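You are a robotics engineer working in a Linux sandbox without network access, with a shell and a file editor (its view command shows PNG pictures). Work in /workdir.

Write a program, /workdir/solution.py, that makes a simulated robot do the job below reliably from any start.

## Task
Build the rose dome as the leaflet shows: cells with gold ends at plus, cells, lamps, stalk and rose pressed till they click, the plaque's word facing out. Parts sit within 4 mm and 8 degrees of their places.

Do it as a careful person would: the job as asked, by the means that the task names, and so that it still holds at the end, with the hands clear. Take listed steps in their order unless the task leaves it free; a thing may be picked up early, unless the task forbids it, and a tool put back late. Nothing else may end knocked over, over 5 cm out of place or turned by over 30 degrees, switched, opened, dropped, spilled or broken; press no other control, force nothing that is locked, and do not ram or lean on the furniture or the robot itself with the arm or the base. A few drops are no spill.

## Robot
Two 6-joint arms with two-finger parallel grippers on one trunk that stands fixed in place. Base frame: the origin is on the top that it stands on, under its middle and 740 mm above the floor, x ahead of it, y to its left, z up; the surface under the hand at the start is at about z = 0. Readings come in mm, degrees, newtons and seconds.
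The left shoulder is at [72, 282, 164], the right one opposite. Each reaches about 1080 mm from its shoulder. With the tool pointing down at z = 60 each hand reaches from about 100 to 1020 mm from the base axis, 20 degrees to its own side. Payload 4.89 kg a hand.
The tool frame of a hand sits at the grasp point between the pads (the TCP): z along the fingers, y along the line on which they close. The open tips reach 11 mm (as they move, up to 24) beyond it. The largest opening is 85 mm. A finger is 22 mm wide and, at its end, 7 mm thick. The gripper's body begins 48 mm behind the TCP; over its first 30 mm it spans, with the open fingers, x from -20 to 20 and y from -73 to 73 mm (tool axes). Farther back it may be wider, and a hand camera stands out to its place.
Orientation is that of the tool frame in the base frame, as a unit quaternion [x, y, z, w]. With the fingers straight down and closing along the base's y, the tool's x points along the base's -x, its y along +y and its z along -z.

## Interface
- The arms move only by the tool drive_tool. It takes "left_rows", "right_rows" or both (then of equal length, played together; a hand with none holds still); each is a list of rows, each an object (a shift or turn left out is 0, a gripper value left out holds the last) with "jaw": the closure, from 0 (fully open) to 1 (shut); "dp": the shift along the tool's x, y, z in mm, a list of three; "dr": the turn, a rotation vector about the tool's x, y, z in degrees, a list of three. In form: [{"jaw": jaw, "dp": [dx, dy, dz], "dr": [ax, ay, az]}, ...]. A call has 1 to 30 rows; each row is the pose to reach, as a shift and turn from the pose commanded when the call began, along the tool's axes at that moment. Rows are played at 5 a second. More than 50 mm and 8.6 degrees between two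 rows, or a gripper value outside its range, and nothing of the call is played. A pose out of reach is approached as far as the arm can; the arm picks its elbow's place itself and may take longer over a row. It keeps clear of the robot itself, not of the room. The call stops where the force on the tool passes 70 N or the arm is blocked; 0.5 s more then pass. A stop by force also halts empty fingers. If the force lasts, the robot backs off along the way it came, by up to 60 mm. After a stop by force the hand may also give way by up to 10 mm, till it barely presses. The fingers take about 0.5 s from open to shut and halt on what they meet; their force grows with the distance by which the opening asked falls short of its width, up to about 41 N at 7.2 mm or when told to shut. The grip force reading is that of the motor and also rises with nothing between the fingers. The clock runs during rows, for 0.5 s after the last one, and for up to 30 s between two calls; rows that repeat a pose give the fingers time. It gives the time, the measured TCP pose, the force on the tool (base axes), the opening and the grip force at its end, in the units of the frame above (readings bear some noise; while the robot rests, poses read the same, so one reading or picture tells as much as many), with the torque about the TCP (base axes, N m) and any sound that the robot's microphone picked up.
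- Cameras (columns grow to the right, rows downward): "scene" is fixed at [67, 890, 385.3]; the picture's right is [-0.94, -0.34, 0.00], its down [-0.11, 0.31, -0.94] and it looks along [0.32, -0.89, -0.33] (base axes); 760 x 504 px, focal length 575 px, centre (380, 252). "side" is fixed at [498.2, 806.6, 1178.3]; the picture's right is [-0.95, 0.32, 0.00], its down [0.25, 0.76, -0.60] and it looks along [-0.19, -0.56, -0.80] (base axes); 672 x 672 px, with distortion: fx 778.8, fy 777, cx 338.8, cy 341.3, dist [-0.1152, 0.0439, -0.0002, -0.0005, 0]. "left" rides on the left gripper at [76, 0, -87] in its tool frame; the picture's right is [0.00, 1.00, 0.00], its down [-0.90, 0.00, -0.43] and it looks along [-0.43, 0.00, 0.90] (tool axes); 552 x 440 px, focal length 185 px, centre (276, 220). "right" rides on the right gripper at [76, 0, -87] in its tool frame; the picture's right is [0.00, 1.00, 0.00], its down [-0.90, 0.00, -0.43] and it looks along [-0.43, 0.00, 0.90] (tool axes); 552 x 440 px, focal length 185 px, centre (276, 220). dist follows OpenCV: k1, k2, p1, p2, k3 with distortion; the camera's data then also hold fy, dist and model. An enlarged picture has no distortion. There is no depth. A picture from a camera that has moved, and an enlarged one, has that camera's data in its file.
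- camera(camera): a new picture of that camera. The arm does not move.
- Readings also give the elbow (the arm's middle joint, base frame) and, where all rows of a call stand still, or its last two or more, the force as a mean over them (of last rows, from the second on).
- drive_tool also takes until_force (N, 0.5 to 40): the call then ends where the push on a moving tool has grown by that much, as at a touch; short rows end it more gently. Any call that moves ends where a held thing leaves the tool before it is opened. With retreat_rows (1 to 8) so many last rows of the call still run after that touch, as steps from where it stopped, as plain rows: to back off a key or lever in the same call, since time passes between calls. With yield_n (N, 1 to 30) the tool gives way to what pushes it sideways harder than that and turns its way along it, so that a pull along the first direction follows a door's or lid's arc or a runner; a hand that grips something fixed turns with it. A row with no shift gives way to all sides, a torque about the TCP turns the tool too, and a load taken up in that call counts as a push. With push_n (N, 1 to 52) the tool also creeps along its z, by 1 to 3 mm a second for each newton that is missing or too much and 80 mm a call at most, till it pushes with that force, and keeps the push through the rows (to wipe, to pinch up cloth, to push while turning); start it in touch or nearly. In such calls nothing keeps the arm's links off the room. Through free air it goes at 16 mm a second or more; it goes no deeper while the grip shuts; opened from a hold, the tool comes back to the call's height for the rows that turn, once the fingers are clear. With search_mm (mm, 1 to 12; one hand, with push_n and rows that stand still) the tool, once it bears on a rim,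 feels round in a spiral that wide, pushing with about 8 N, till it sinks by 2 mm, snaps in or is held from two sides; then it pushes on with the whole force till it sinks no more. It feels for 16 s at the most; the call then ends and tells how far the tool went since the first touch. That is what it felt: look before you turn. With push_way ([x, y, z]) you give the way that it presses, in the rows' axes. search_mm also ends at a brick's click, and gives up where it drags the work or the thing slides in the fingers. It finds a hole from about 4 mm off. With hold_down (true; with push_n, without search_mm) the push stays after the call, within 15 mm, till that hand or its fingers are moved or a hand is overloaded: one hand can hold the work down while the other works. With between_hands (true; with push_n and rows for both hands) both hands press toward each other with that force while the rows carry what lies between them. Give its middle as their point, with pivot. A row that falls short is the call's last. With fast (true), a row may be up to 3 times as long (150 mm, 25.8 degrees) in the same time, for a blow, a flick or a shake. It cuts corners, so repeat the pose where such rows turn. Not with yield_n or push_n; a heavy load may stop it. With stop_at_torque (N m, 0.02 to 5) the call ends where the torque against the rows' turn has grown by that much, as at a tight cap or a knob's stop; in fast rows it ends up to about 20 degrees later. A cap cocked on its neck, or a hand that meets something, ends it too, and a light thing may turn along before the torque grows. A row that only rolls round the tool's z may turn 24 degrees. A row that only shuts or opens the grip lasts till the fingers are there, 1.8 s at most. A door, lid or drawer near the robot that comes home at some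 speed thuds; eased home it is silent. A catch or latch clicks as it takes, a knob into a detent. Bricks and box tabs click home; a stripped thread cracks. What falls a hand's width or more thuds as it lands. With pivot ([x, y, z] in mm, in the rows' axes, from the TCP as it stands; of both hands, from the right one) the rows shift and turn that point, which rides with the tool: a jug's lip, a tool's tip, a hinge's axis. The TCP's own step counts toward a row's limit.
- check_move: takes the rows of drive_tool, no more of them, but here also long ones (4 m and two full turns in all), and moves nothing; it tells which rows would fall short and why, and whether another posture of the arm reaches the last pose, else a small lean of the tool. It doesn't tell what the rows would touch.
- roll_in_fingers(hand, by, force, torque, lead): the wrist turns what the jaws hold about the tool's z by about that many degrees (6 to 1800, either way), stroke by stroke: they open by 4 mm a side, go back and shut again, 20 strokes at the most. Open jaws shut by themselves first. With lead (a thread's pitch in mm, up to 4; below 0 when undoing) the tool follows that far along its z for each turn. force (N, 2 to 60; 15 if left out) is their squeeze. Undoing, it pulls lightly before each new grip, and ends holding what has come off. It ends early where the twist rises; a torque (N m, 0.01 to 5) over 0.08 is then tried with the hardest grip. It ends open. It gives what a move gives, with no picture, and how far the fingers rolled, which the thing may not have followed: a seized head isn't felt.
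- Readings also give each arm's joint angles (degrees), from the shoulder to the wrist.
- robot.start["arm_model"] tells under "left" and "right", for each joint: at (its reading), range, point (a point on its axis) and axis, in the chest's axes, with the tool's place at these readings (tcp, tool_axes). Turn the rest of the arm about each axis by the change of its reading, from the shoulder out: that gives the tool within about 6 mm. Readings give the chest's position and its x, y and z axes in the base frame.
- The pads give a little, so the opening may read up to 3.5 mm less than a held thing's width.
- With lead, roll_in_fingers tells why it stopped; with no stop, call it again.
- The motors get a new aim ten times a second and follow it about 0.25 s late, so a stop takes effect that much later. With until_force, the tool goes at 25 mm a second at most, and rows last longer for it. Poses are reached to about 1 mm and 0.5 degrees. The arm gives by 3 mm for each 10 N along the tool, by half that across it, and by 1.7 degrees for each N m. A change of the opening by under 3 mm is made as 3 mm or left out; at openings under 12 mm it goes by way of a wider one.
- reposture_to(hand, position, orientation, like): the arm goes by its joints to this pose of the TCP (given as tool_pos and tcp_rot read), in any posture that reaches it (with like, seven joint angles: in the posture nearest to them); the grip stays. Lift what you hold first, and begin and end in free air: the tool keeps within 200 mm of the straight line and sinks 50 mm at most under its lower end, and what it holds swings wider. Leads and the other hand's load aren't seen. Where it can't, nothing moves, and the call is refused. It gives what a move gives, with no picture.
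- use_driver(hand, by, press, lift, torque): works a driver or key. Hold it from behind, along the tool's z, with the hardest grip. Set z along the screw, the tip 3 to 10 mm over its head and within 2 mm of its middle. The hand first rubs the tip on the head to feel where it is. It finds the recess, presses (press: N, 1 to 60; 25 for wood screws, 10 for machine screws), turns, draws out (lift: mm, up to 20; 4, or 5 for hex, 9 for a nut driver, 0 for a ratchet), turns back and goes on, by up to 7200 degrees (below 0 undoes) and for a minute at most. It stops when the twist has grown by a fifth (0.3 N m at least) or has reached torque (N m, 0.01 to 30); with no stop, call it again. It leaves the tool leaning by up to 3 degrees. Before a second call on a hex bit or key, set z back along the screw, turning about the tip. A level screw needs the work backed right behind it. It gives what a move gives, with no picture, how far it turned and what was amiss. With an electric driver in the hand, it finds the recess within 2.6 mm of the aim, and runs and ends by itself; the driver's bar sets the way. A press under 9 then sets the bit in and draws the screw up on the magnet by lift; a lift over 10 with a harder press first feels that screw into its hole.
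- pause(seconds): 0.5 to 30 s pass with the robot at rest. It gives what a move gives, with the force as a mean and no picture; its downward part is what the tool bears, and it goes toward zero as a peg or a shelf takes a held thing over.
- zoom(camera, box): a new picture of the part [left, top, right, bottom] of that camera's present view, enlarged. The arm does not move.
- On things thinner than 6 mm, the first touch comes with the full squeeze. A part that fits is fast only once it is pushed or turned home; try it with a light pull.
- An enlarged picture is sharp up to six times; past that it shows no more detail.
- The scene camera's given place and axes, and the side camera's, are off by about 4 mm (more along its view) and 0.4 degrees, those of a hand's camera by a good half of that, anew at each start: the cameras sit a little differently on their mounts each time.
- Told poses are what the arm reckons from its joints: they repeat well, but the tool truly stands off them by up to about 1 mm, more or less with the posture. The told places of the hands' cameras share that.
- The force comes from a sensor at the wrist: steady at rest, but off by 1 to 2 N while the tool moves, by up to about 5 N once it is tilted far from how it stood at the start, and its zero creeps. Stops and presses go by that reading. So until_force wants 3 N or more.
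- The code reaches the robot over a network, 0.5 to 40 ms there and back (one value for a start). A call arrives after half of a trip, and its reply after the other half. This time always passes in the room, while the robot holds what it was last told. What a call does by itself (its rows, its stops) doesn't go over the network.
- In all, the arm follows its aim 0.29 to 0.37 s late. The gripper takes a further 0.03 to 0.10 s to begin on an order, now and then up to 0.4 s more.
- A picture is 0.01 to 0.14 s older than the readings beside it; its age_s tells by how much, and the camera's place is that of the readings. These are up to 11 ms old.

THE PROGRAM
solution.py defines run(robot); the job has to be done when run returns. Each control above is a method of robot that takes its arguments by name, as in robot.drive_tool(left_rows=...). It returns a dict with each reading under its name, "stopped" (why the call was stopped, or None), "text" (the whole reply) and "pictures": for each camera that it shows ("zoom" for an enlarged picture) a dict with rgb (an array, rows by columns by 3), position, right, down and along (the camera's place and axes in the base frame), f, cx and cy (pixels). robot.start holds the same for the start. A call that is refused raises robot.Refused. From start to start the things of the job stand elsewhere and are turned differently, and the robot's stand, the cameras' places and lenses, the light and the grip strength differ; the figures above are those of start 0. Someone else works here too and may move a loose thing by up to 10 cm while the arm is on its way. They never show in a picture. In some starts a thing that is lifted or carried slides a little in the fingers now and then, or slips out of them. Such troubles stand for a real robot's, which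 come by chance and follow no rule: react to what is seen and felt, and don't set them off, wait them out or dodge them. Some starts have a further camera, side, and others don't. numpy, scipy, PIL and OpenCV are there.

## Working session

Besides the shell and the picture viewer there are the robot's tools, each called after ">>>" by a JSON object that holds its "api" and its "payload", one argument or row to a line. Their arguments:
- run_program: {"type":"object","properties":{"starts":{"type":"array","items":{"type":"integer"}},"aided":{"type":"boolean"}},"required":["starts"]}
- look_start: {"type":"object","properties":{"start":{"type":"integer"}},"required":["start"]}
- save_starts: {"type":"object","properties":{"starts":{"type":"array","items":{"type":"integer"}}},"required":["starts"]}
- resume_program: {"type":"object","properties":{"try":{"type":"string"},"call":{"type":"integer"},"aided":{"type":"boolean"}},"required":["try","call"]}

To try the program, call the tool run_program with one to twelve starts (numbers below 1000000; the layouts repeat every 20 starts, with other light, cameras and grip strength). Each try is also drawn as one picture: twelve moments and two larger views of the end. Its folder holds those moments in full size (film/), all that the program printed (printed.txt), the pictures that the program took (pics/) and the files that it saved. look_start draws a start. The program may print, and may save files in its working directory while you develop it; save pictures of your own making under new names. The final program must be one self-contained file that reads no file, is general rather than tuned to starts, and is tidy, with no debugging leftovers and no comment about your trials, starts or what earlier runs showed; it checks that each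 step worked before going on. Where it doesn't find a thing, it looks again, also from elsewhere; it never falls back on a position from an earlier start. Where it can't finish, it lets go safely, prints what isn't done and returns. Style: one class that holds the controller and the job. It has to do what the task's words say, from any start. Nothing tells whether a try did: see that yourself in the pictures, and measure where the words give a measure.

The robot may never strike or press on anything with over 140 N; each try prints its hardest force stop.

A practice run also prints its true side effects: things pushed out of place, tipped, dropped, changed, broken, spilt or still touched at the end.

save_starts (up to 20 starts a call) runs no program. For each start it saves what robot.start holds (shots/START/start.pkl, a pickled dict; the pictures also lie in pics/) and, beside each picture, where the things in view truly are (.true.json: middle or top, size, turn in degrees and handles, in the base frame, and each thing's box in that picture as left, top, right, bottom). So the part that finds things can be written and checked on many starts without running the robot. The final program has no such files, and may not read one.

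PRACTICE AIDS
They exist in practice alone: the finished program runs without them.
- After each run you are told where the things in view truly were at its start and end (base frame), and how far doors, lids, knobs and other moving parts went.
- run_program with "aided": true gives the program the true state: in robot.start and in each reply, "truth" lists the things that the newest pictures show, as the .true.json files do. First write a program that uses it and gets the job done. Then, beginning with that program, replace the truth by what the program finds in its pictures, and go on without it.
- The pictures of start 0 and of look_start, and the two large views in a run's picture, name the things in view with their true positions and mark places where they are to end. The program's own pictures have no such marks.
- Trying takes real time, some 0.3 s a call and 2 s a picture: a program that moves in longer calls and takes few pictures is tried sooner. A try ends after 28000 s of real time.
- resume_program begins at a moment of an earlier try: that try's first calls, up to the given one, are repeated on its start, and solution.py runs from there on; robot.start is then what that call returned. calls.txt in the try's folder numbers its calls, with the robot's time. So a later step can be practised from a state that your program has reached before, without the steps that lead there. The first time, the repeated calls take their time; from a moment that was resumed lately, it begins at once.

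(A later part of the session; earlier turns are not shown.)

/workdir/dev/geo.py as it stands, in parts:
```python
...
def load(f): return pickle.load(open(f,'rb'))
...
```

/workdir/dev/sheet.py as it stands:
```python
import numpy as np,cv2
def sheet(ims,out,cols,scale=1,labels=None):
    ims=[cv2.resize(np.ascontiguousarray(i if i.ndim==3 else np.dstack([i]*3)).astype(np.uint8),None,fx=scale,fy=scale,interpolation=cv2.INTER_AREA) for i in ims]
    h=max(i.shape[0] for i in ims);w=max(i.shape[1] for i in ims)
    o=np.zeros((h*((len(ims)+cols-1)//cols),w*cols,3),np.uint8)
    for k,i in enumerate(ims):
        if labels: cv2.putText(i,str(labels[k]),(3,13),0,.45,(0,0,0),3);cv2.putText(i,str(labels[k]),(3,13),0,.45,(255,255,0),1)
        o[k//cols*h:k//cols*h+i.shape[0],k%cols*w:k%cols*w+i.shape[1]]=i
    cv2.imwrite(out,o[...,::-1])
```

>>> {"api": "run_program", "payload": {
  "starts": [306,307,308,309,310,311,312]
}}

```text
start 306: the program ran to its end; ended at 772 s after 595 calls; force stops 0; side effects: none; picture: runs/069_start306/film.png
truly, at the start (base frame, mm): dome base middle [290.0, -11.0, 15.0], turned 8.0 degrees; moss deck middle [396.0, 337.0, 17.0], turned -108.0 degrees; rose leaf collar middle [257.0, -466.0, 10.0], turned 164.0 degrees; brass plaque middle [214.0, -368.0, 22.0], turned -91.0 degrees; clear dome middle [445.0, -375.0, 88.0], turned 159.0 degrees; battery cell middle [210.0, 296.0, 15.0], turned -93.0 degrees; battery cell middle [205.0, 206.0, 15.0], turned -93.0 degrees; lamp plug middle [267.0, 144.0, 15.0], turned 51.0 degrees; lamp plug middle [287.0, 344.0, 15.0], turned 102.0 degrees; rose stalk middle [296.0, -255.0, 48.0], turned -91.0 degrees; velvet rose head middle [134.0, -238.0, 27.0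], turned -105.0 degrees; rose dome leaflet middle [591.0, -42.0, 133.0], turned -89.0 degrees; rose dome parts board middle [316.0, 246.0, 10.0], turned -93.0 degrees
truly, at the end (base frame, mm): dome base middle [290.0, -9.0, 15.0], turned 8.0 degrees; moss deck middle [288.0, 5.0, 33.0], turned -172.0 degrees; rose leaf collar middle [289.0, 5.0, 63.0], turned -177.0 degrees; brass plaque middle [301.0, -80.0, 20.0], turned 8.0 degrees; clear dome middle [289.0, 4.0, 104.0], turned -144.0 degrees; battery cell middle [292.0, -23.0, 13.0], turned 9.0 degrees; battery cell middle [284.0, 32.0, 13.0], turned 10.0 degrees; lamp plug middle [253.0, -1.0, 35.0], turned 36.0 degrees; lamp plug middle [324.0, 10.0, 36.0], turned 100.0 degrees; rose stalk middle [288.0, 4.0, 57.0], turned -68.0 degrees; velvet rose head middle [289.0, 4.0, 111.0], turned -127.0 degrees
Trying again: the left hand was stopped: stopped in row 4 (left hand): the held thing left the tool; the commanded pose is now the measured one
The rose dome is built.

start 307: the program ran to its end; ended at 753 s after 560 calls; force stops 0; side effects: none; picture: runs/069_start307/film.png
truly, at the start (base frame, mm): dome base middle [306.0, 0.0, 15.0], turned 58.0 degrees; moss deck middle [489.0, 360.0, 17.0], turned 158.0 degrees; rose leaf collar middle [310.0, -313.0, 17.0], turned -112.0 degrees; brass plaque middle [249.0, -309.0, 22.0], turned -90.0 degrees; clear dome middle [440.0, -249.0, 88.0], turned -109.0 degrees; battery cell middle [251.0, 335.0, 15.0], turned -90.0 degrees; battery cell middle [251.0, 245.0, 15.0], turned -90.0 degrees; lamp plug middle [312.0, 202.0, 15.0], turned -164.0 degrees; lamp plug middle [512.0, 214.0, 15.0], turned -105.0 degrees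; rose stalk middle [329.0, -195.0, 48.0], turned -90.0 degrees; velvet rose head middle [217.0, -189.0, 35.0], turned 111.0 degrees; rose dome leaflet middle [635.0, 5.0, 133.0], turned -90.0 degrees; rose dome parts board middle [360.0, 290.0, 10.0], turned -90.0 degrees; rose dome trimmings board middle [354.0, -270.0, 11.0], turned -90.0 degrees
truly, at the end (base frame, mm): dome base middle [306.0, -1.0, 15.0], turned 58.0 degrees; moss deck middle [294.0, 6.0, 33.0], turned 58.0 degrees; rose leaf collar middle [294.0, 7.0, 63.0], turned -122.0 degrees; brass plaque middle [368.0, -39.0, 20.0], turned 58.0 degrees; clear dome middle [295.0, 7.0, 104.0], turned -66.0 degrees; battery cell middle [318.0, -8.0, 14.0], turned 59.0 degrees; battery cell middle [271.0, 21.0, 14.0], turned 57.0 degrees; lamp plug middle [275.0, -24.0, 35.0], turned 109.0 degrees; lamp plug middle [313.0, 37.0, 35.0], turned 21.0 degrees; rose stalk middle [294.0, 6.0, 57.0], turned -61.0 degrees; velvet rose head middle [294.0, 6.0, 111.0], turned 124.0 degrees
The rose dome is built.

start 308: the program ran to its end; ended at 745 s after 581 calls; force stops 0; side effects: none; picture: runs/069_start308/film.png
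truly, at the start (base frame, mm): dome base middle [371.0, 34.0, 15.0], turned -151.0 degrees; moss deck middle [400.0, 458.0, 17.0], turned -98.0 degrees; rose leaf collar middle [285.0, -358.0, 17.0], turned 36.0 degrees; brass plaque middle [250.0, -288.0, 22.0], turned -84.0 degrees; clear dome middle [427.0, -187.0, 88.0], turned 79.0 degrees; battery cell middle [252.0, 410.0, 15.0], turned -98.0 degrees; battery cell middle [239.0, 321.0, 15.0], turned -98.0 degrees; lamp plug middle [341.0, 254.0, 15.0], turned 84.0 degrees; lamp plug middle [324.0, 196.0, 7.0], turned -170.0 degrees; rose stalk middle [318.0, -165.0, 48.0], turned -84.0 degrees; velvet rose head middle [201.0, -204.0, 35.0], turned -177.0 degrees; rose dome leaflet middle [635.0, 55.0, 133.0], turned -90.0 degrees; rose dome parts board middle [353.0, 350.0, 10.0], turned -98.0 degrees; rose dome trimmings board middle [350.0, -237.0, 11.0], turned -84.0 degrees
truly, at the end (base frame, mm): dome base middle [373.0, 32.0, 15.0], turned -151.0 degrees; moss deck middle [381.0, 20.0, 33.0], turned -151.0 degrees; rose leaf collar middle [380.0, 21.0, 63.0], turned 31.0 degrees; brass plaque middle [337.0, 96.0, 20.0], turned -151.0 degrees; clear dome middle [381.0, 21.0, 104.0], turned 108.0 degrees; battery cell middle [366.0, 45.0, 14.0], turned -150.0 degrees; battery cell middle [393.0, -4.0, 13.0], turned -152.0 degrees; lamp plug middle [348.0, 3.0, 35.0], turned 38.0 degrees; lamp plug middle [411.0, 38.0, 36.0], turned 141.0 degrees; rose stalk middle [380.0, 21.0, 57.0], turned -64.0 degrees; velvet rose head middle [380.0, 20.0, 111.0], turned -163.0 degrees
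The rose dome is built.

start 309: the program ran to its end; ended at 766 s after 579 calls; force stops 0; side effects: none; picture: runs/069_start309/film.png
truly, at the start (base frame, mm): dome base middle [321.0, 94.0, 15.0], turned 178.0 degrees; moss deck middle [365.0, 374.0, 17.0], turned -173.0 degrees; rose leaf collar middle [437.0, -81.0, 17.0], turned -17.0 degrees; brass plaque middle [259.0, -220.0, 22.0], turned -90.0 degrees; clear dome middle [477.0, -195.0, 88.0], turned -12.0 degrees; battery cell middle [212.0, 407.0, 15.0], turned -81.0 degrees; battery cell middle [226.0, 318.0, 15.0], turned -81.0 degrees; lamp plug middle [483.0, 338.0, 15.0], turned 163.0 degrees; lamp plug middle [352.0, 266.0, 15.0], turned 48.0 degrees; rose stalk middle [339.0, -105.0, 48.0], turned -90.0 degrees; velvet rose head middle [95.0, -63.0, 27.0], turned 130.0 degrees; rose dome leaflet middle [635.0, 105.0, 133.0], turned -90.0 degrees; rose dome trimmings board middle [364.0, -180.0, 11.0], turned -90.0 degrees
truly, at the end (base frame, mm): dome base middle [321.0, 96.0, 15.0], turned 178.0 degrees; moss deck middle [321.0, 82.0, 33.0], turned 178.0 degrees; rose leaf collar middle [320.0, 83.0, 63.0], turned -2.0 degrees; brass plaque middle [323.0, 168.0, 20.0], turned 178.0 degrees; clear dome middle [321.0, 84.0, 104.0], turned 16.0 degrees; battery cell middle [322.0, 111.0, 14.0], turned 178.0 degrees; battery cell middle [320.0, 55.0, 14.0], turned 177.0 degrees; lamp plug middle [285.0, 84.0, 36.0], turned 75.0 degrees; lamp plug middle [357.0, 81.0, 36.0], turned 75.0 degrees; rose stalk middle [321.0, 83.0, 57.0], turned -80.0 degrees; velvet rose head middle [321.0, 83.0, 110.0], turned 113.0 degrees
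The rose dome is built.

start 310: the program ran to its end; ended at 928 s after 686 calls; force stops 0; side effects: none; picture: runs/069_start310/film.png
truly, at the start (base frame, mm): dome base middle [267.0, 10.0, 15.0], turned -80.0 degrees; moss deck middle [388.0, 341.0, 17.0], turned -166.0 degrees; rose leaf collar middle [285.0, -397.0, 17.0], turned -177.0 degrees; brass plaque middle [230.0, -305.0, 22.0], turned -102.0 degrees; clear dome middle [429.0, -292.0, 88.0], turned 5.0 degrees; battery cell middle [211.0, 339.0, 15.0], turned -91.0 degrees; battery cell middle [209.0, 249.0, 15.0], turned -91.0 degrees; lamp plug middle [392.0, 257.0, 15.0], turned 72.0 degrees; lamp plug middle [329.0, 248.0, 15.0], turned -71.0 degrees; rose stalk middle [332.0, -209.0, 48.0], turned -102.0 degrees; velvet rose head middle [122.0, -194.0, 27.0], turned 147.0 degrees; rose dome leaflet middle [631.0, 34.0, 133.0], turned -89.0 degrees; rose dome trimmings board middle [341.0, -288.0, 11.0], turned -102.0 degrees; rose dome parts board middle [319.0, 292.0, 10.0], turned -91.0 degrees
truly, at the end (base frame, mm): dome base middle [267.0, 10.0, 15.0], turned -80.0 degrees; moss deck middle [281.0, 13.0, 33.0], turned 100.0 degrees; rose leaf collar middle [281.0, 13.0, 63.0], turned -80.0 degrees; brass plaque middle [197.0, -2.0, 20.0], turned -80.0 degrees; clear dome middle [280.0, 12.0, 104.0], turned 44.0 degrees; battery cell middle [253.0, 8.0, 13.0], turned -80.0 degrees; battery cell middle [308.0, 17.0, 13.0], turned -80.0 degrees; lamp plug middle [287.0, -23.0, 35.0], turned 1.0 degrees; lamp plug middle [275.0, 48.0, 35.0], turned -165.0 degrees; rose stalk middle [281.0, 13.0, 57.0], turned -81.0 degrees; velvet rose head middle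 [281.0, 13.0, 111.0], turned 143.0 degrees
Trying again: the rose does not go into its place
The rose dome is built.

start 311: the program ran to its end; ended at 756 s after 568 calls; force stops 0; side effects: none; picture: runs/069_start311/film.png
truly, at the start (base frame, mm): dome base middle [402.0, 34.0, 15.0], turned 92.0 degrees; moss deck middle [438.0, 277.0, 17.0], turned 120.0 degrees; rose leaf collar middle [329.0, -366.0, 10.0], turned 136.0 degrees; brass plaque middle [232.0, -282.0, 22.0], turned -86.0 degrees; clear dome middle [415.0, -173.0, 88.0], turned 150.0 degrees; battery cell middle [246.0, 403.0, 15.0], turned -89.0 degrees; battery cell middle [247.0, 313.0, 15.0], turned -89.0 degrees; lamp plug middle [343.0, 473.0, 15.0], turned 34.0 degrees; lamp plug middle [491.0, 411.0, 15.0], turned 24.0 degrees; rose stalk middle [305.0, -162.0, 48.0], turned -86.0 degrees; velvet rose head middle [199.0, -188.0, 35.0], turned 138.0 degrees; rose dome leaflet middle [628.0, 47.0, 133.0], turned -91.0 degrees; rose dome trimmings board middle [335.0, -235.0, 11.0], turned -86.0 degrees; rose dome parts board middle [355.0, 360.0, 10.0], turned -89.0 degrees
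truly, at the end (base frame, mm): dome base middle [403.0, 34.0, 15.0], turned 92.0 degrees; moss deck middle [390.0, 34.0, 33.0], turned 92.0 degrees; rose leaf collar middle [389.0, 33.0, 63.0], turned -88.0 degrees; brass plaque middle [475.0, 36.0, 20.0], turned 92.0 degrees; clear dome middle [391.0, 32.0, 104.0], turned -178.0 degrees; battery cell middle [418.0, 34.0, 13.0], turned 92.0 degrees; battery cell middle [362.0, 33.0, 13.0], turned 92.0 degrees; lamp plug middle [389.0, 70.0, 35.0], turned 64.0 degrees; lamp plug middle [391.0, -2.0, 36.0], turned 3.0 degrees; rose stalk middle [390.0, 34.0, 57.0], turned -66.0 degrees; velvet rose head middle [390.0, 33.0, 111.0], turned 155.0 degrees
The rose dome is built.

start 312: the program ran to its end; ended at 826 s after 617 calls; force stops 0; side effects: none; picture: runs/069_start312/film.png
truly, at the start (base frame, mm): dome base middle [303.0, 7.0, 15.0], turned 72.0 degrees; moss deck middle [382.0, 360.0, 17.0], turned 80.0 degrees; rose leaf collar middle [325.0, -388.0, 17.0], turned 56.0 degrees; brass plaque middle [252.0, -332.0, 22.0], turned -80.0 degrees; clear dome middle [433.0, -228.0, 88.0], turned -4.0 degrees; battery cell middle [204.0, 313.0, 15.0], turned -83.0 degrees; battery cell middle [215.0, 224.0, 15.0], turned -83.0 degrees; lamp plug middle [422.0, 160.0, 7.0], turned 102.0 degrees; lamp plug middle [381.0, 209.0, 15.0], turned 36.0 degrees; rose stalk middle [311.0, -205.0, 48.0], turned -80.0 degrees; velvet rose head middle [237.0, -196.0, 35.0], turned -74.0 degrees; rose dome leaflet middle [636.0, -10.0, 133.0], turned -91.0 degrees; rose dome trimmings board middle [348.0, -274.0, 11.0], turned -80.0 degrees; rose dome parts board middle [317.0, 281.0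, 10.0], turned -83.0 degrees
truly, at the end (base frame, mm): dome base middle [301.0, 8.0, 15.0], turned 72.0 degrees; moss deck middle [288.0, 12.0, 33.0], turned -107.0 degrees; rose leaf collar middle [287.0, 13.0, 63.0], turned 72.0 degrees; brass plaque middle [369.0, -14.0, 20.0], turned 72.0 degrees; clear dome middle [289.0, 13.0, 104.0], turned 24.0 degrees; battery cell middle [314.0, 4.0, 14.0], turned 72.0 degrees; battery cell middle [261.0, 21.0, 14.0], turned 72.0 degrees; lamp plug middle [299.0, 47.0, 35.0], turned -106.0 degrees; lamp plug middle [277.0, -22.0, 35.0], turned 87.0 degrees; rose stalk middle [288.0, 13.0, 57.0], turned -56.0 degrees; velvet rose head middle [288.0, 12.0, 111.0], turned -61.0 degrees
The rose dome is built.
```

```bash
cd /workdir; cmp <(cat src/a_head.py src/b_vision.py src/b_parts.py src/c_motion.py src/d_look.py src/e_job.py src/z_run.py) solution.py && echo plain; ls runs | tail -8; ls runs/069_start306 runs/069_start306/film; head -c 1200 runs/069_start306/calls.txt; for s in 306 307 308 309 310 311 312; do echo $s snaps $(grep -ci "snap" runs/069_start$s/calls.txt) thuds $(grep -ci "thud" runs/069_start$s/calls.txt); done
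```

```text
plain
068_start122
069_start306
069_start307
069_start308
069_start309
069_start310
069_start311
069_start312
runs/069_start306:
calls.txt
film
film.png
pics
printed.txt
solution.py

runs/069_start306/film:
00_0s.png
01_35s.png
02_62s.png
03_100s.png
04_144s.png
05_184s.png
06_259s.png
07_327s.png
08_450s.png
09_618s.png
10_686s.png
11_772s.png
1 0.1 s check_move
2 5.7 s drive_tool
3 7.4 s drive_tool
4 7.4 s check_move
5 11.2 s drive_tool
6 11.3 s zoom
7 11.3 s zoom
8 11.3 s zoom
9 11.4 s zoom
10 11.5 s check_move
11 14.3 s drive_tool
12 14.4 s check_move
13 17.2 s drive_tool
14 17.2 s zoom
15 17.3 s zoom
16 17.3 s zoom
17 17.4 s zoom
18 17.4 s zoom
19 22.4 s check_move
20 28.1 s drive_tool
21 28.9 s drive_tool
22 28.9 s zoom
23 29.0 s check_move
24 34.6 s drive_tool
25 34.7 s zoom
26 34.8 s check_move
27 40.4 s drive_tool
28 40.4 s zoom
29 40.5 s check_move
30 46.2 s drive_tool
31 46.2 s zoom
32 46.4 s check_move
33 51.2 s drive_tool
34 51.3 s check_move
35 55.9 s drive_tool
36 56.0 s zoom
37 56.0 s check_move
38 61.7 s drive_tool
39 61.7 s zoom
40 61.8 s check_move
41 67.4 s drive_tool
42 67.4 s zoom
43 67.5 s check_move
44 73.2 s drive_tool
45 73.2 s zoom
46 73.4 s check_move
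47 78.2 s drive_tool
48 78.2 s zoom
49 78.3 s zoom
50 78.3 s zoom
51 78.4 s zoom
52 79.9 s check_move
53 83.7 s drive_tool
54 83.8 s zoom
55 83.8 s check_move
56 87.2 s drive_tool
57 87.3 s zoom
58 87.6 s check_move
59 93.2 s drive_tool
60 93.2 s zoom
61 95.2 s check_move
62 95.3 s check_move
63 95.4 s check_move
64 99.6 s drive_tool
65 99.7 s zoo306 snaps 0 thuds 0
307 snaps 0 thuds 0
308 snaps 0 thuds 0
309 snaps 0 thuds 0
310 snaps 0 thuds 0
311 snaps 0 thuds 0
312 snaps 0 thuds 0
```

View /workdir/runs/069_start310/film.png

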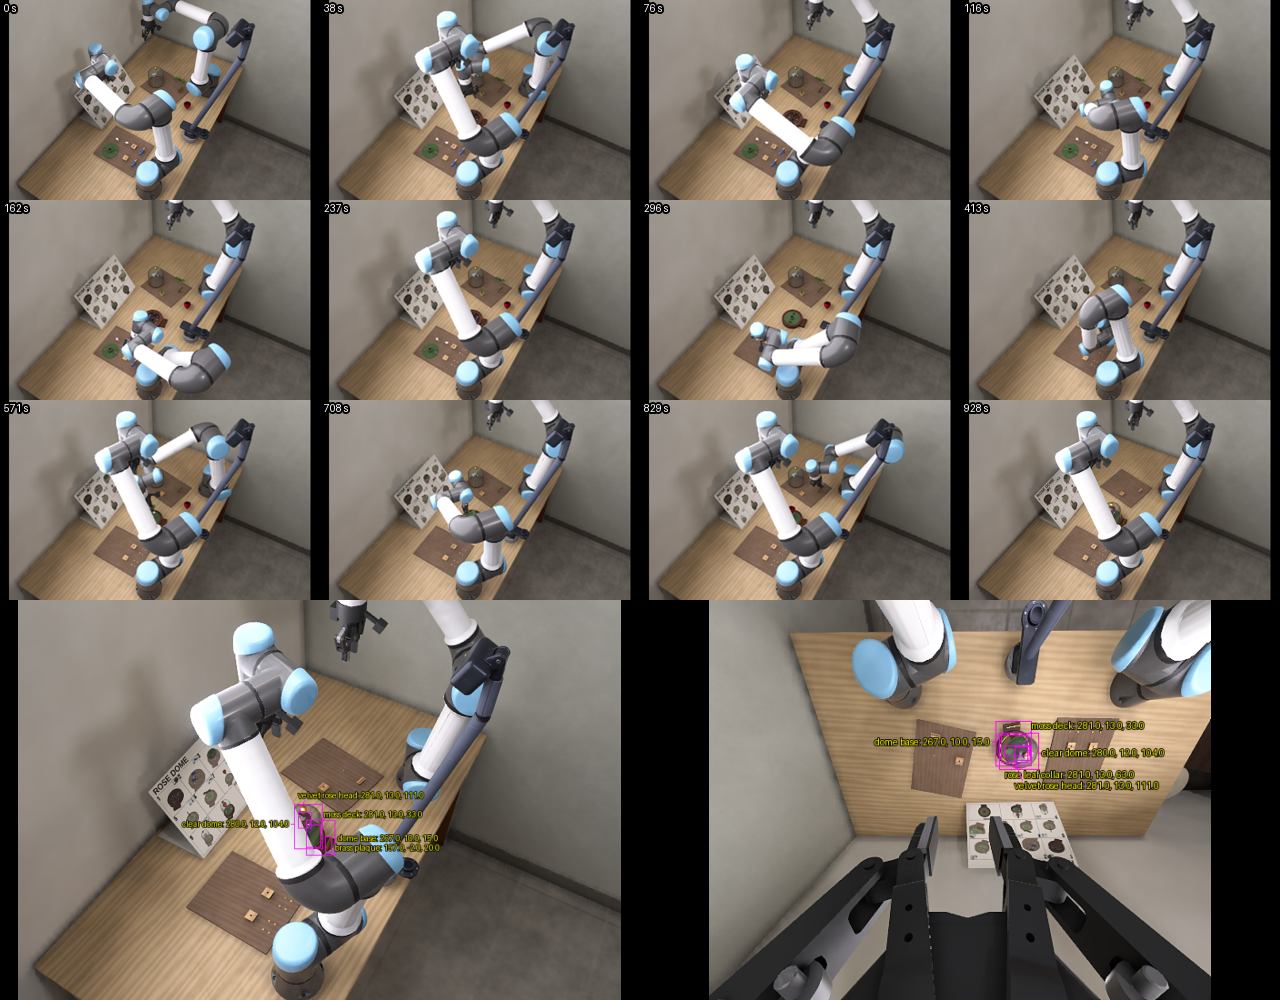

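```bash
cd /workdir; ls runs/069_start310/pics | grep png | tr '\n' ' ' | cut -c1-2500; echo; cat dev/js.py; cat runs/069_start310/pics/$(ls runs/069_start310/pics | grep json | sed -n 30p) | head -c 600
```

```text
000_left.png 000_right.png 000_scene.png 000_side.png 006_zoom.png 007_zoom.png 008_zoom.png 009_zoom.png 015_zoom.png 016_zoom.png 017_zoom.png 018_zoom.png 019_zoom.png 025_zoom.png 029_zoom.png 033_zoom.png 037_zoom.png 043_zoom.png 047_zoom.png 051_zoom.png 055_zoom.png 059_zoom.png 060_zoom.png 061_zoom.png 062_zoom.png 066_zoom.png 069_zoom.png 075_zoom.png 082_zoom.png 091_zoom.png 095_zoom.png 096_zoom.png 107_zoom.png 108_zoom.png 124_zoom.png 125_zoom.png 126_zoom.png 127_zoom.png 131_zoom.png 135_zoom.png 138_zoom.png 149_zoom.png 158_zoom.png 161_zoom.png 162_zoom.png 172_zoom.png 173_zoom.png 191_zoom.png 192_zoom.png 193_zoom.png 194_zoom.png 197_zoom.png 200_zoom.png 204_zoom.png 209_zoom.png 218_zoom.png 221_zoom.png 222_zoom.png 231_zoom.png 232_zoom.png 235_zoom.png 236_zoom.png 237_zoom.png 238_zoom.png 241_zoom.png 245_zoom.png 248_zoom.png 257_zoom.png 267_zoom.png 270_zoom.png 271_zoom.png 288_zoom.png 289_zoom.png 294_zoom.png 295_zoom.png 296_zoom.png 297_zoom.png 303_zoom.png 306_zoom.png 309_zoom.png 314_zoom.png 323_zoom.png 326_zoom.png 327_zoom.png 355_zoom.png 356_zoom.png 362_zoom.png 363_zoom.png 364_zoom.png 365_zoom.png 368_zoom.png 371_zoom.png 374_zoom.png 380_zoom.png 388_zoom.png 391_zoom.png 392_zoom.png 404_zoom.png 408_zoom.png 409_zoom.png 427_zoom.png 428_zoom.png 429_zoom.png 430_zoom.png 433_zoom.png 436_zoom.png 442_zoom.png 450_zoom.png 458_zoom.png 462_zoom.png 463_zoom.png 472_zoom.png 473_zoom.png 476_zoom.png 477_zoom.png 478_zoom.png 479_zoom.png 482_zoom.png 486_zoom.png 490_zoom.png 495_zoom.png 503_zoom.png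 506_zoom.png 507_zoom.png 515_zoom.png 516_zoom.png 523_zoom.png 524_zoom.png 531_zoom.png 548_zoom.png 549_zoom.png 550_zoom.png 551_zoom.png 556_zoom.png 559_zoom.png 563_zoom.png 569_zoom.png 574_zoom.png 577_zoom.png 578_zoom.png 579_zoom.png 582_zoom.png 583_zoom.png 584_zoom.png 585_zoom.png 588_zoom.png 589_zoom.png 590_zoom.png 593_zoom.png 594_zoom.png 595_zoom.png 596_zoom.png 600_zoom.png 603_zoom.png 606_zoom.png 611_zoom.png 619_zoom.png 622_zoom.png 623_zoom.png 636_zoom.png 637_zoom.png 640_zoom.png 641_zoom.png 642_zoom.png 643_zoom.png 646_zoom.png 649_zoom.png 656_zoom.png 660_zoom.png 666_zoom.png 674_zoom.png 677_zoom.png 678_zoom.png 687_zoom.png 688_zoom.png 691_zoom.png 692_zoom.png 693_zoom.png 694_zoom.png 697_zoom.png 700_zoom.png 704_zoom.png 709_zoom.png 717_zoom.png 720_zoom.png 721_zoom.png 738_zoom.png 739_zoom.png 

import sys,glob,cv2,os
sys.path.insert(0,'/workdir/dev')
from sheet import sheet
# js.py cols scale patterns...
cols,scale=int(sys.argv[1]),float(sys.argv[2])
fs=sorted(f for p in sys.argv[3:] for f in glob.glob(p))
ims=[];labs=[]
for f in fs:
    im=cv2.imread(f)[...,::-1]
    n=max(1,round(im.shape[1]/552))
    w=im.shape[1]//n
    for k in range(n): ims.append(im[:,k*w:(k+1)*w]);labs.append((os.path.dirname(f).split('start')[-1]+' ' if '/' in f else '')+os.path.basename(f)[1:-4])
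sheet(ims,'/tmp/a.png',cols,scale,labs)
{"position": [296.3, 89.6, 222.0], "right": [0.9864, 0.1639, -0.0033], "down": [0.1496, -0.8911, 0.4284], "along": [0.0673, -0.4231, -0.9036], "f": 495.7, "cx": 359.1, "cy": 260.2, "age_s": 0.088}
```

```bash
cd /workdir; cat > dev/proof.py <<'E'
# proof.py run:x,y,yaw ... : rectified views of the empty base and of the base with both cells, and the plaque in its slot
import sys,glob,json,cv2,numpy as np
def cams(d):
    for f in sorted(glob.glob(d+'/pics/*_zoom.png')):
        yield f,json.load(open(f[:-3]+'json'))
def warp(f,c,P):
    im=cv2.imread(f); q=P-np.array(c['position'])
    z=q@np.array(c['along']); u=c['f']*(q@np.array(c['right']))/z+c['cx']; v=c['f']*(q@np.array(c['down']))/z+c['cy']
    ok=(z>0)&(u>0)&(v>0)&(u<im.shape[1])&(v<im.shape[0])
    return cv2.remap(im,u.astype('f4'),v.astype('f4'),cv2.INTER_LINEAR),ok.mean()
rows=[]
for a in sys.argv[1:]:
    d,p=a.split(':'); x,y,yaw=map(float,p.split(','))
    ex=np.array([np.cos(np.radians(yaw)),np.sin(np.radians(yaw)),0]); ey=np.array([-ex[1],ex[0],0]); o=np.array([x,y,0])+13.5*ey
    g=np.linspace(-48,48,200); top=lambda z:o+g[None,:,None]*ex-g[:,None,None]*ey+np.array([0,0,z])
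    C=list(cams('runs/'+d)); near=[(f,c) for f,c in C if c['f']>300]
    empty=next(w for w,k in (warp(f,c,top(6.5)) for f,c in near if c['along'][2]<-0.9 and int(f[-12:-9])>19) if k>0.99)
    def blue(w):
        b=(w[...,0].astype(int)-w[...,2]>40); return min(b[:100].sum(),b[100:].sum())
    both=max((warp(f,c,top(17))[0] for f,c in near),key=blue)
    face=o-87*ey+np.linspace(-32,32,200)[None,:,None]*ex+np.linspace(52,-12,200)[:,None,None]*np.array([0,0,1])
    fr=[(f,c) for f,c in C[-28:] if (o-87*ey-np.array(c['position']))@ey>25]
    def sharp(fc):
        w,k=warp(*fc,face); return (k>0.9)*(int(fc[0][-12:-9])>int(C[-1][0][-12:-9])-62)*cv2.Laplacian(cv2.GaussianBlur(w[70:105,40:160,1],(0,0),2),cv2.CV_32F).std()
    pl=warp(*max(fr,key=sharp),face)[0] if fr else 0*both
    r=np.vstack([empty,both,pl]); cv2.putText(r,d[-3:],(2,16),0,0.6,(255,255,255),2); rows.append(r)
cv2.imwrite('/tmp/a.png',np.hstack(rows))
E
python3 dev/proof.py 069_start306:290,-10,8 069_start307:306,0,58 069_start308:372,33,-151 069_start309:321,95,178 069_start310:267,10,-80 069_start311:402,34,92 069_start312:302,7,72
```

```text
(no output)
```

View /tmp/a.png

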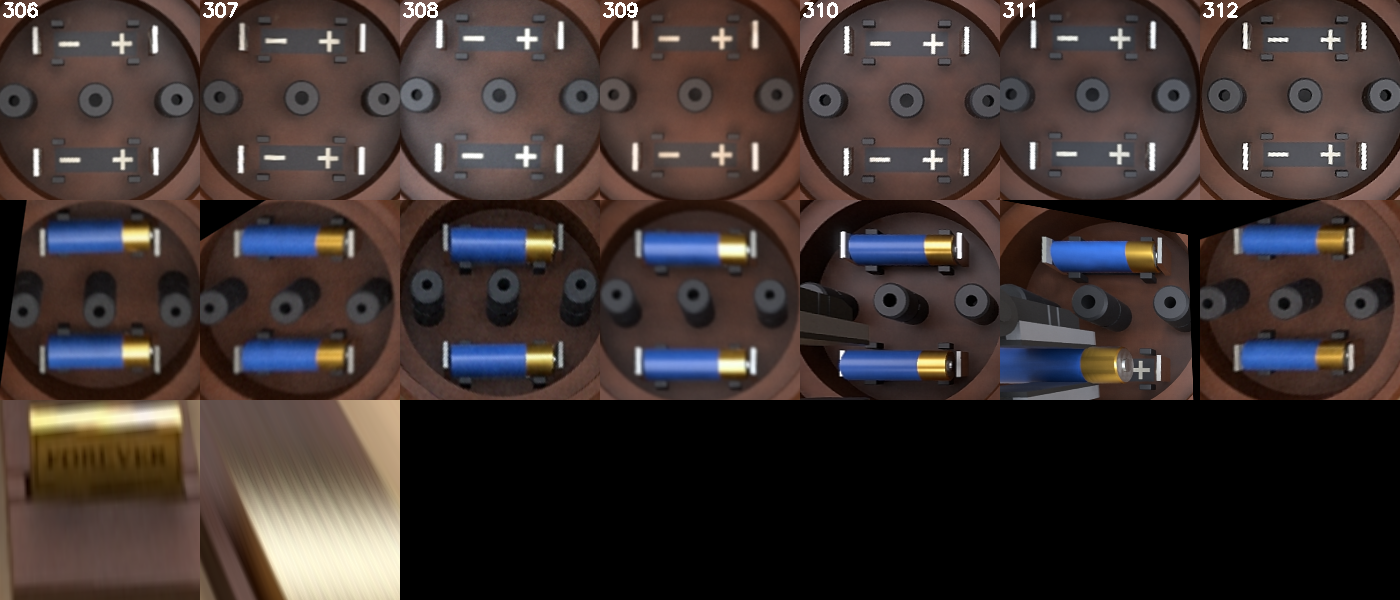

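```bash
cd /workdir/runs/069_start310/pics; python3 /workdir/dev/js.py 5 0.5 563_zoom.png 569_zoom.png '57[4-9]_zoom.png' '58[2-9]_zoom.png' '590_zoom.png' 606_zoom.png 611_zoom.png '62[23]_zoom.png' '63[67]_zoom.png'; sed -n '520,590p' ../calls.txt | tr '\n' ';'
```

```text
520 720.1 s check_move;521 721.6 s drive_tool;522 721.6 s check_move;523 723.7 s drive_tool;524 723.7 s zoom;525 723.8 s check_move;526 727.9 s drive_tool;527 727.9 s zoom;528 728.2 s zoom;529 728.2 s zoom;530 728.2 s check_move;531 732.1 s drive_tool;532 732.1 s zoom;533 732.2 s zoom;534 732.2 s zoom;535 732.2 s zoom;536 733.1 s check_move;537 737.6 s drive_tool;538 737.6 s zoom;539 737.6 s zoom;540 737.7 s zoom;541 737.7 s check_move;542 742.2 s drive_tool;543 742.2 s zoom;544 742.3 s zoom;545 742.3 s zoom;546 742.3 s zoom;547 743.1 s check_move;548 747.4 s drive_tool;549 747.5 s zoom;550 747.5 s check_move;551 749.6 s drive_tool;552 749.6 s zoom;553 749.6 s check_move;554 753.8 s drive_tool;555 753.8 s zoom;556 755.9 s check_move;557 756.0 s check_move;558 756.1 s check_move;559 759.6 s drive_tool;560 759.6 s zoom;561 761.7 s drive_tool;562 764.6 s drive_tool;563 766.3 s drive_tool;564 768.5 s drive_tool;565 768.7 s check_move;566 768.7 s check_move;567 772.0 s drive_tool;568 772.0 s zoom;569 772.1 s check_move;570 774.0 s drive_tool;571 774.0 s zoom;572 774.0 s zoom;573 775.1 s drive_tool;574 776.6 s drive_tool;575 778.0 s drive_tool;576 781.0 s drive_tool;577 782.2 s drive_tool;578 783.5 s drive_tool;579 784.8 s drive_tool;580 786.1 s drive_tool;581 787.2 s drive_tool;582 788.9 s drive_tool;583 791.8 s drive_tool;584 791.8 s zoom;585 791.9 s zoom;586 791.9 s check_move;587 796.2 s drive_tool;588 796.2 s zoom;589 796.2 s zoom;590 796.3 s zoom;
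```

View /tmp/a.png

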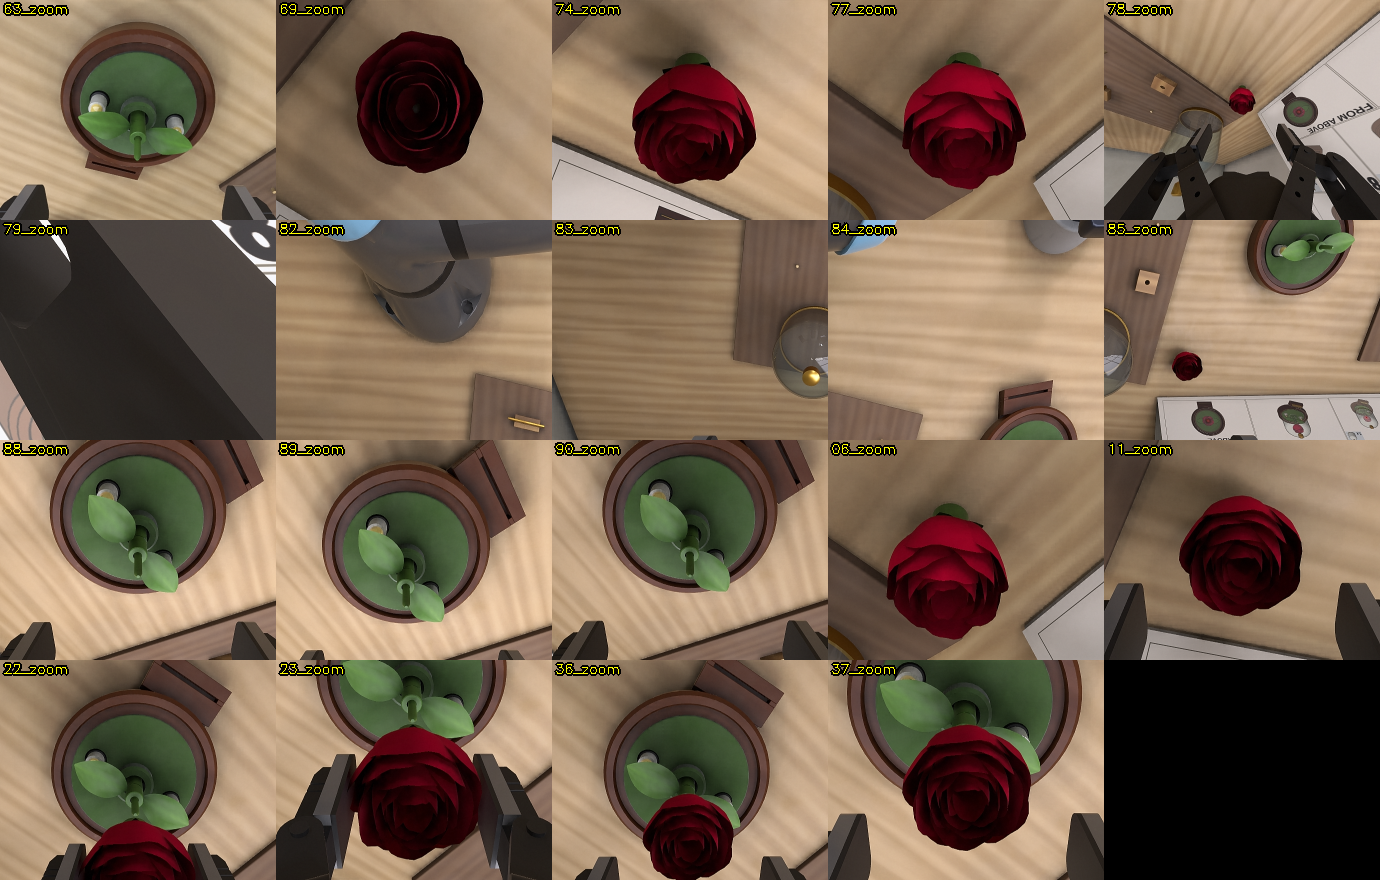

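```bash
cd /workdir/runs/069_start310/pics; python3 /workdir/dev/js.py 5 0.5 '48[26]_zoom.png' '49[05]_zoom.png' '50[367]_zoom.png' '51[56]_zoom.png' '52[34]_zoom.png' '531_zoom.png'; for n in 503 506 507 515 516 523 524 531; do python3 -c "
import json;c=json.load(open('${n}_zoom.json'));print($n,c['position'],c['along'])"; done; sed -n '455,500p' ../calls.txt | tr '\n' ';'
```

```text
503 [222.3, -37.1, 323.2] [0.3289, 0.2765, -0.903]
506 [222.8, -36.4, 253.7] [0.3284, 0.2767, -0.9031]
507 [222.8, -36.4, 253.7] [0.3284, 0.2767, -0.9031]
515 [219.5, -39.7, 231.3] [0.3587, 0.3048, -0.8822]
516 [219.5, -39.7, 231.3] [0.3587, 0.3048, -0.8822]
523 [220.2, -38.9, 230.8] [0.359, 0.3047, -0.8822]
524 [220.2, -38.9, 230.8] [0.359, 0.3047, -0.8822]
531 [221.1, -38.7, 231.9] [0.3521, 0.3009, -0.8863]
455 631.6 s drive_tool;456 631.6 s zoom;457 631.6 s check_move;458 633.5 s drive_tool;459 633.5 s zoom;460 633.6 s zoom;461 634.7 s drive_tool;462 636.2 s drive_tool;463 637.6 s drive_tool;464 641.7 s drive_tool;465 643.1 s drive_tool;466 644.6 s drive_tool;467 644.6 s zoom;468 644.7 s zoom;469 646.0 s drive_tool;470 647.1 s drive_tool;471 648.5 s drive_tool;472 652.5 s drive_tool;473 654.0 s drive_tool;474 655.5 s drive_tool;475 655.5 s zoom;476 655.6 s zoom;477 656.9 s drive_tool;478 658.0 s drive_tool;479 659.4 s drive_tool;480 663.5 s drive_tool;481 665.0 s drive_tool;482 666.5 s drive_tool;483 666.5 s zoom;484 668.6 s drive_tool;485 670.6 s check_move;486 670.7 s check_move;487 670.8 s check_move;488 670.9 s check_move;489 674.0 s drive_tool;490 675.9 s drive_tool;491 679.1 s drive_tool;492 680.2 s drive_tool;493 681.9 s drive_tool;494 684.8 s drive_tool;495 686.5 s drive_tool;496 688.6 s drive_tool;497 688.7 s check_move;498 692.6 s drive_tool;499 692.6 s zoom;500 692.6 s zoom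;
```

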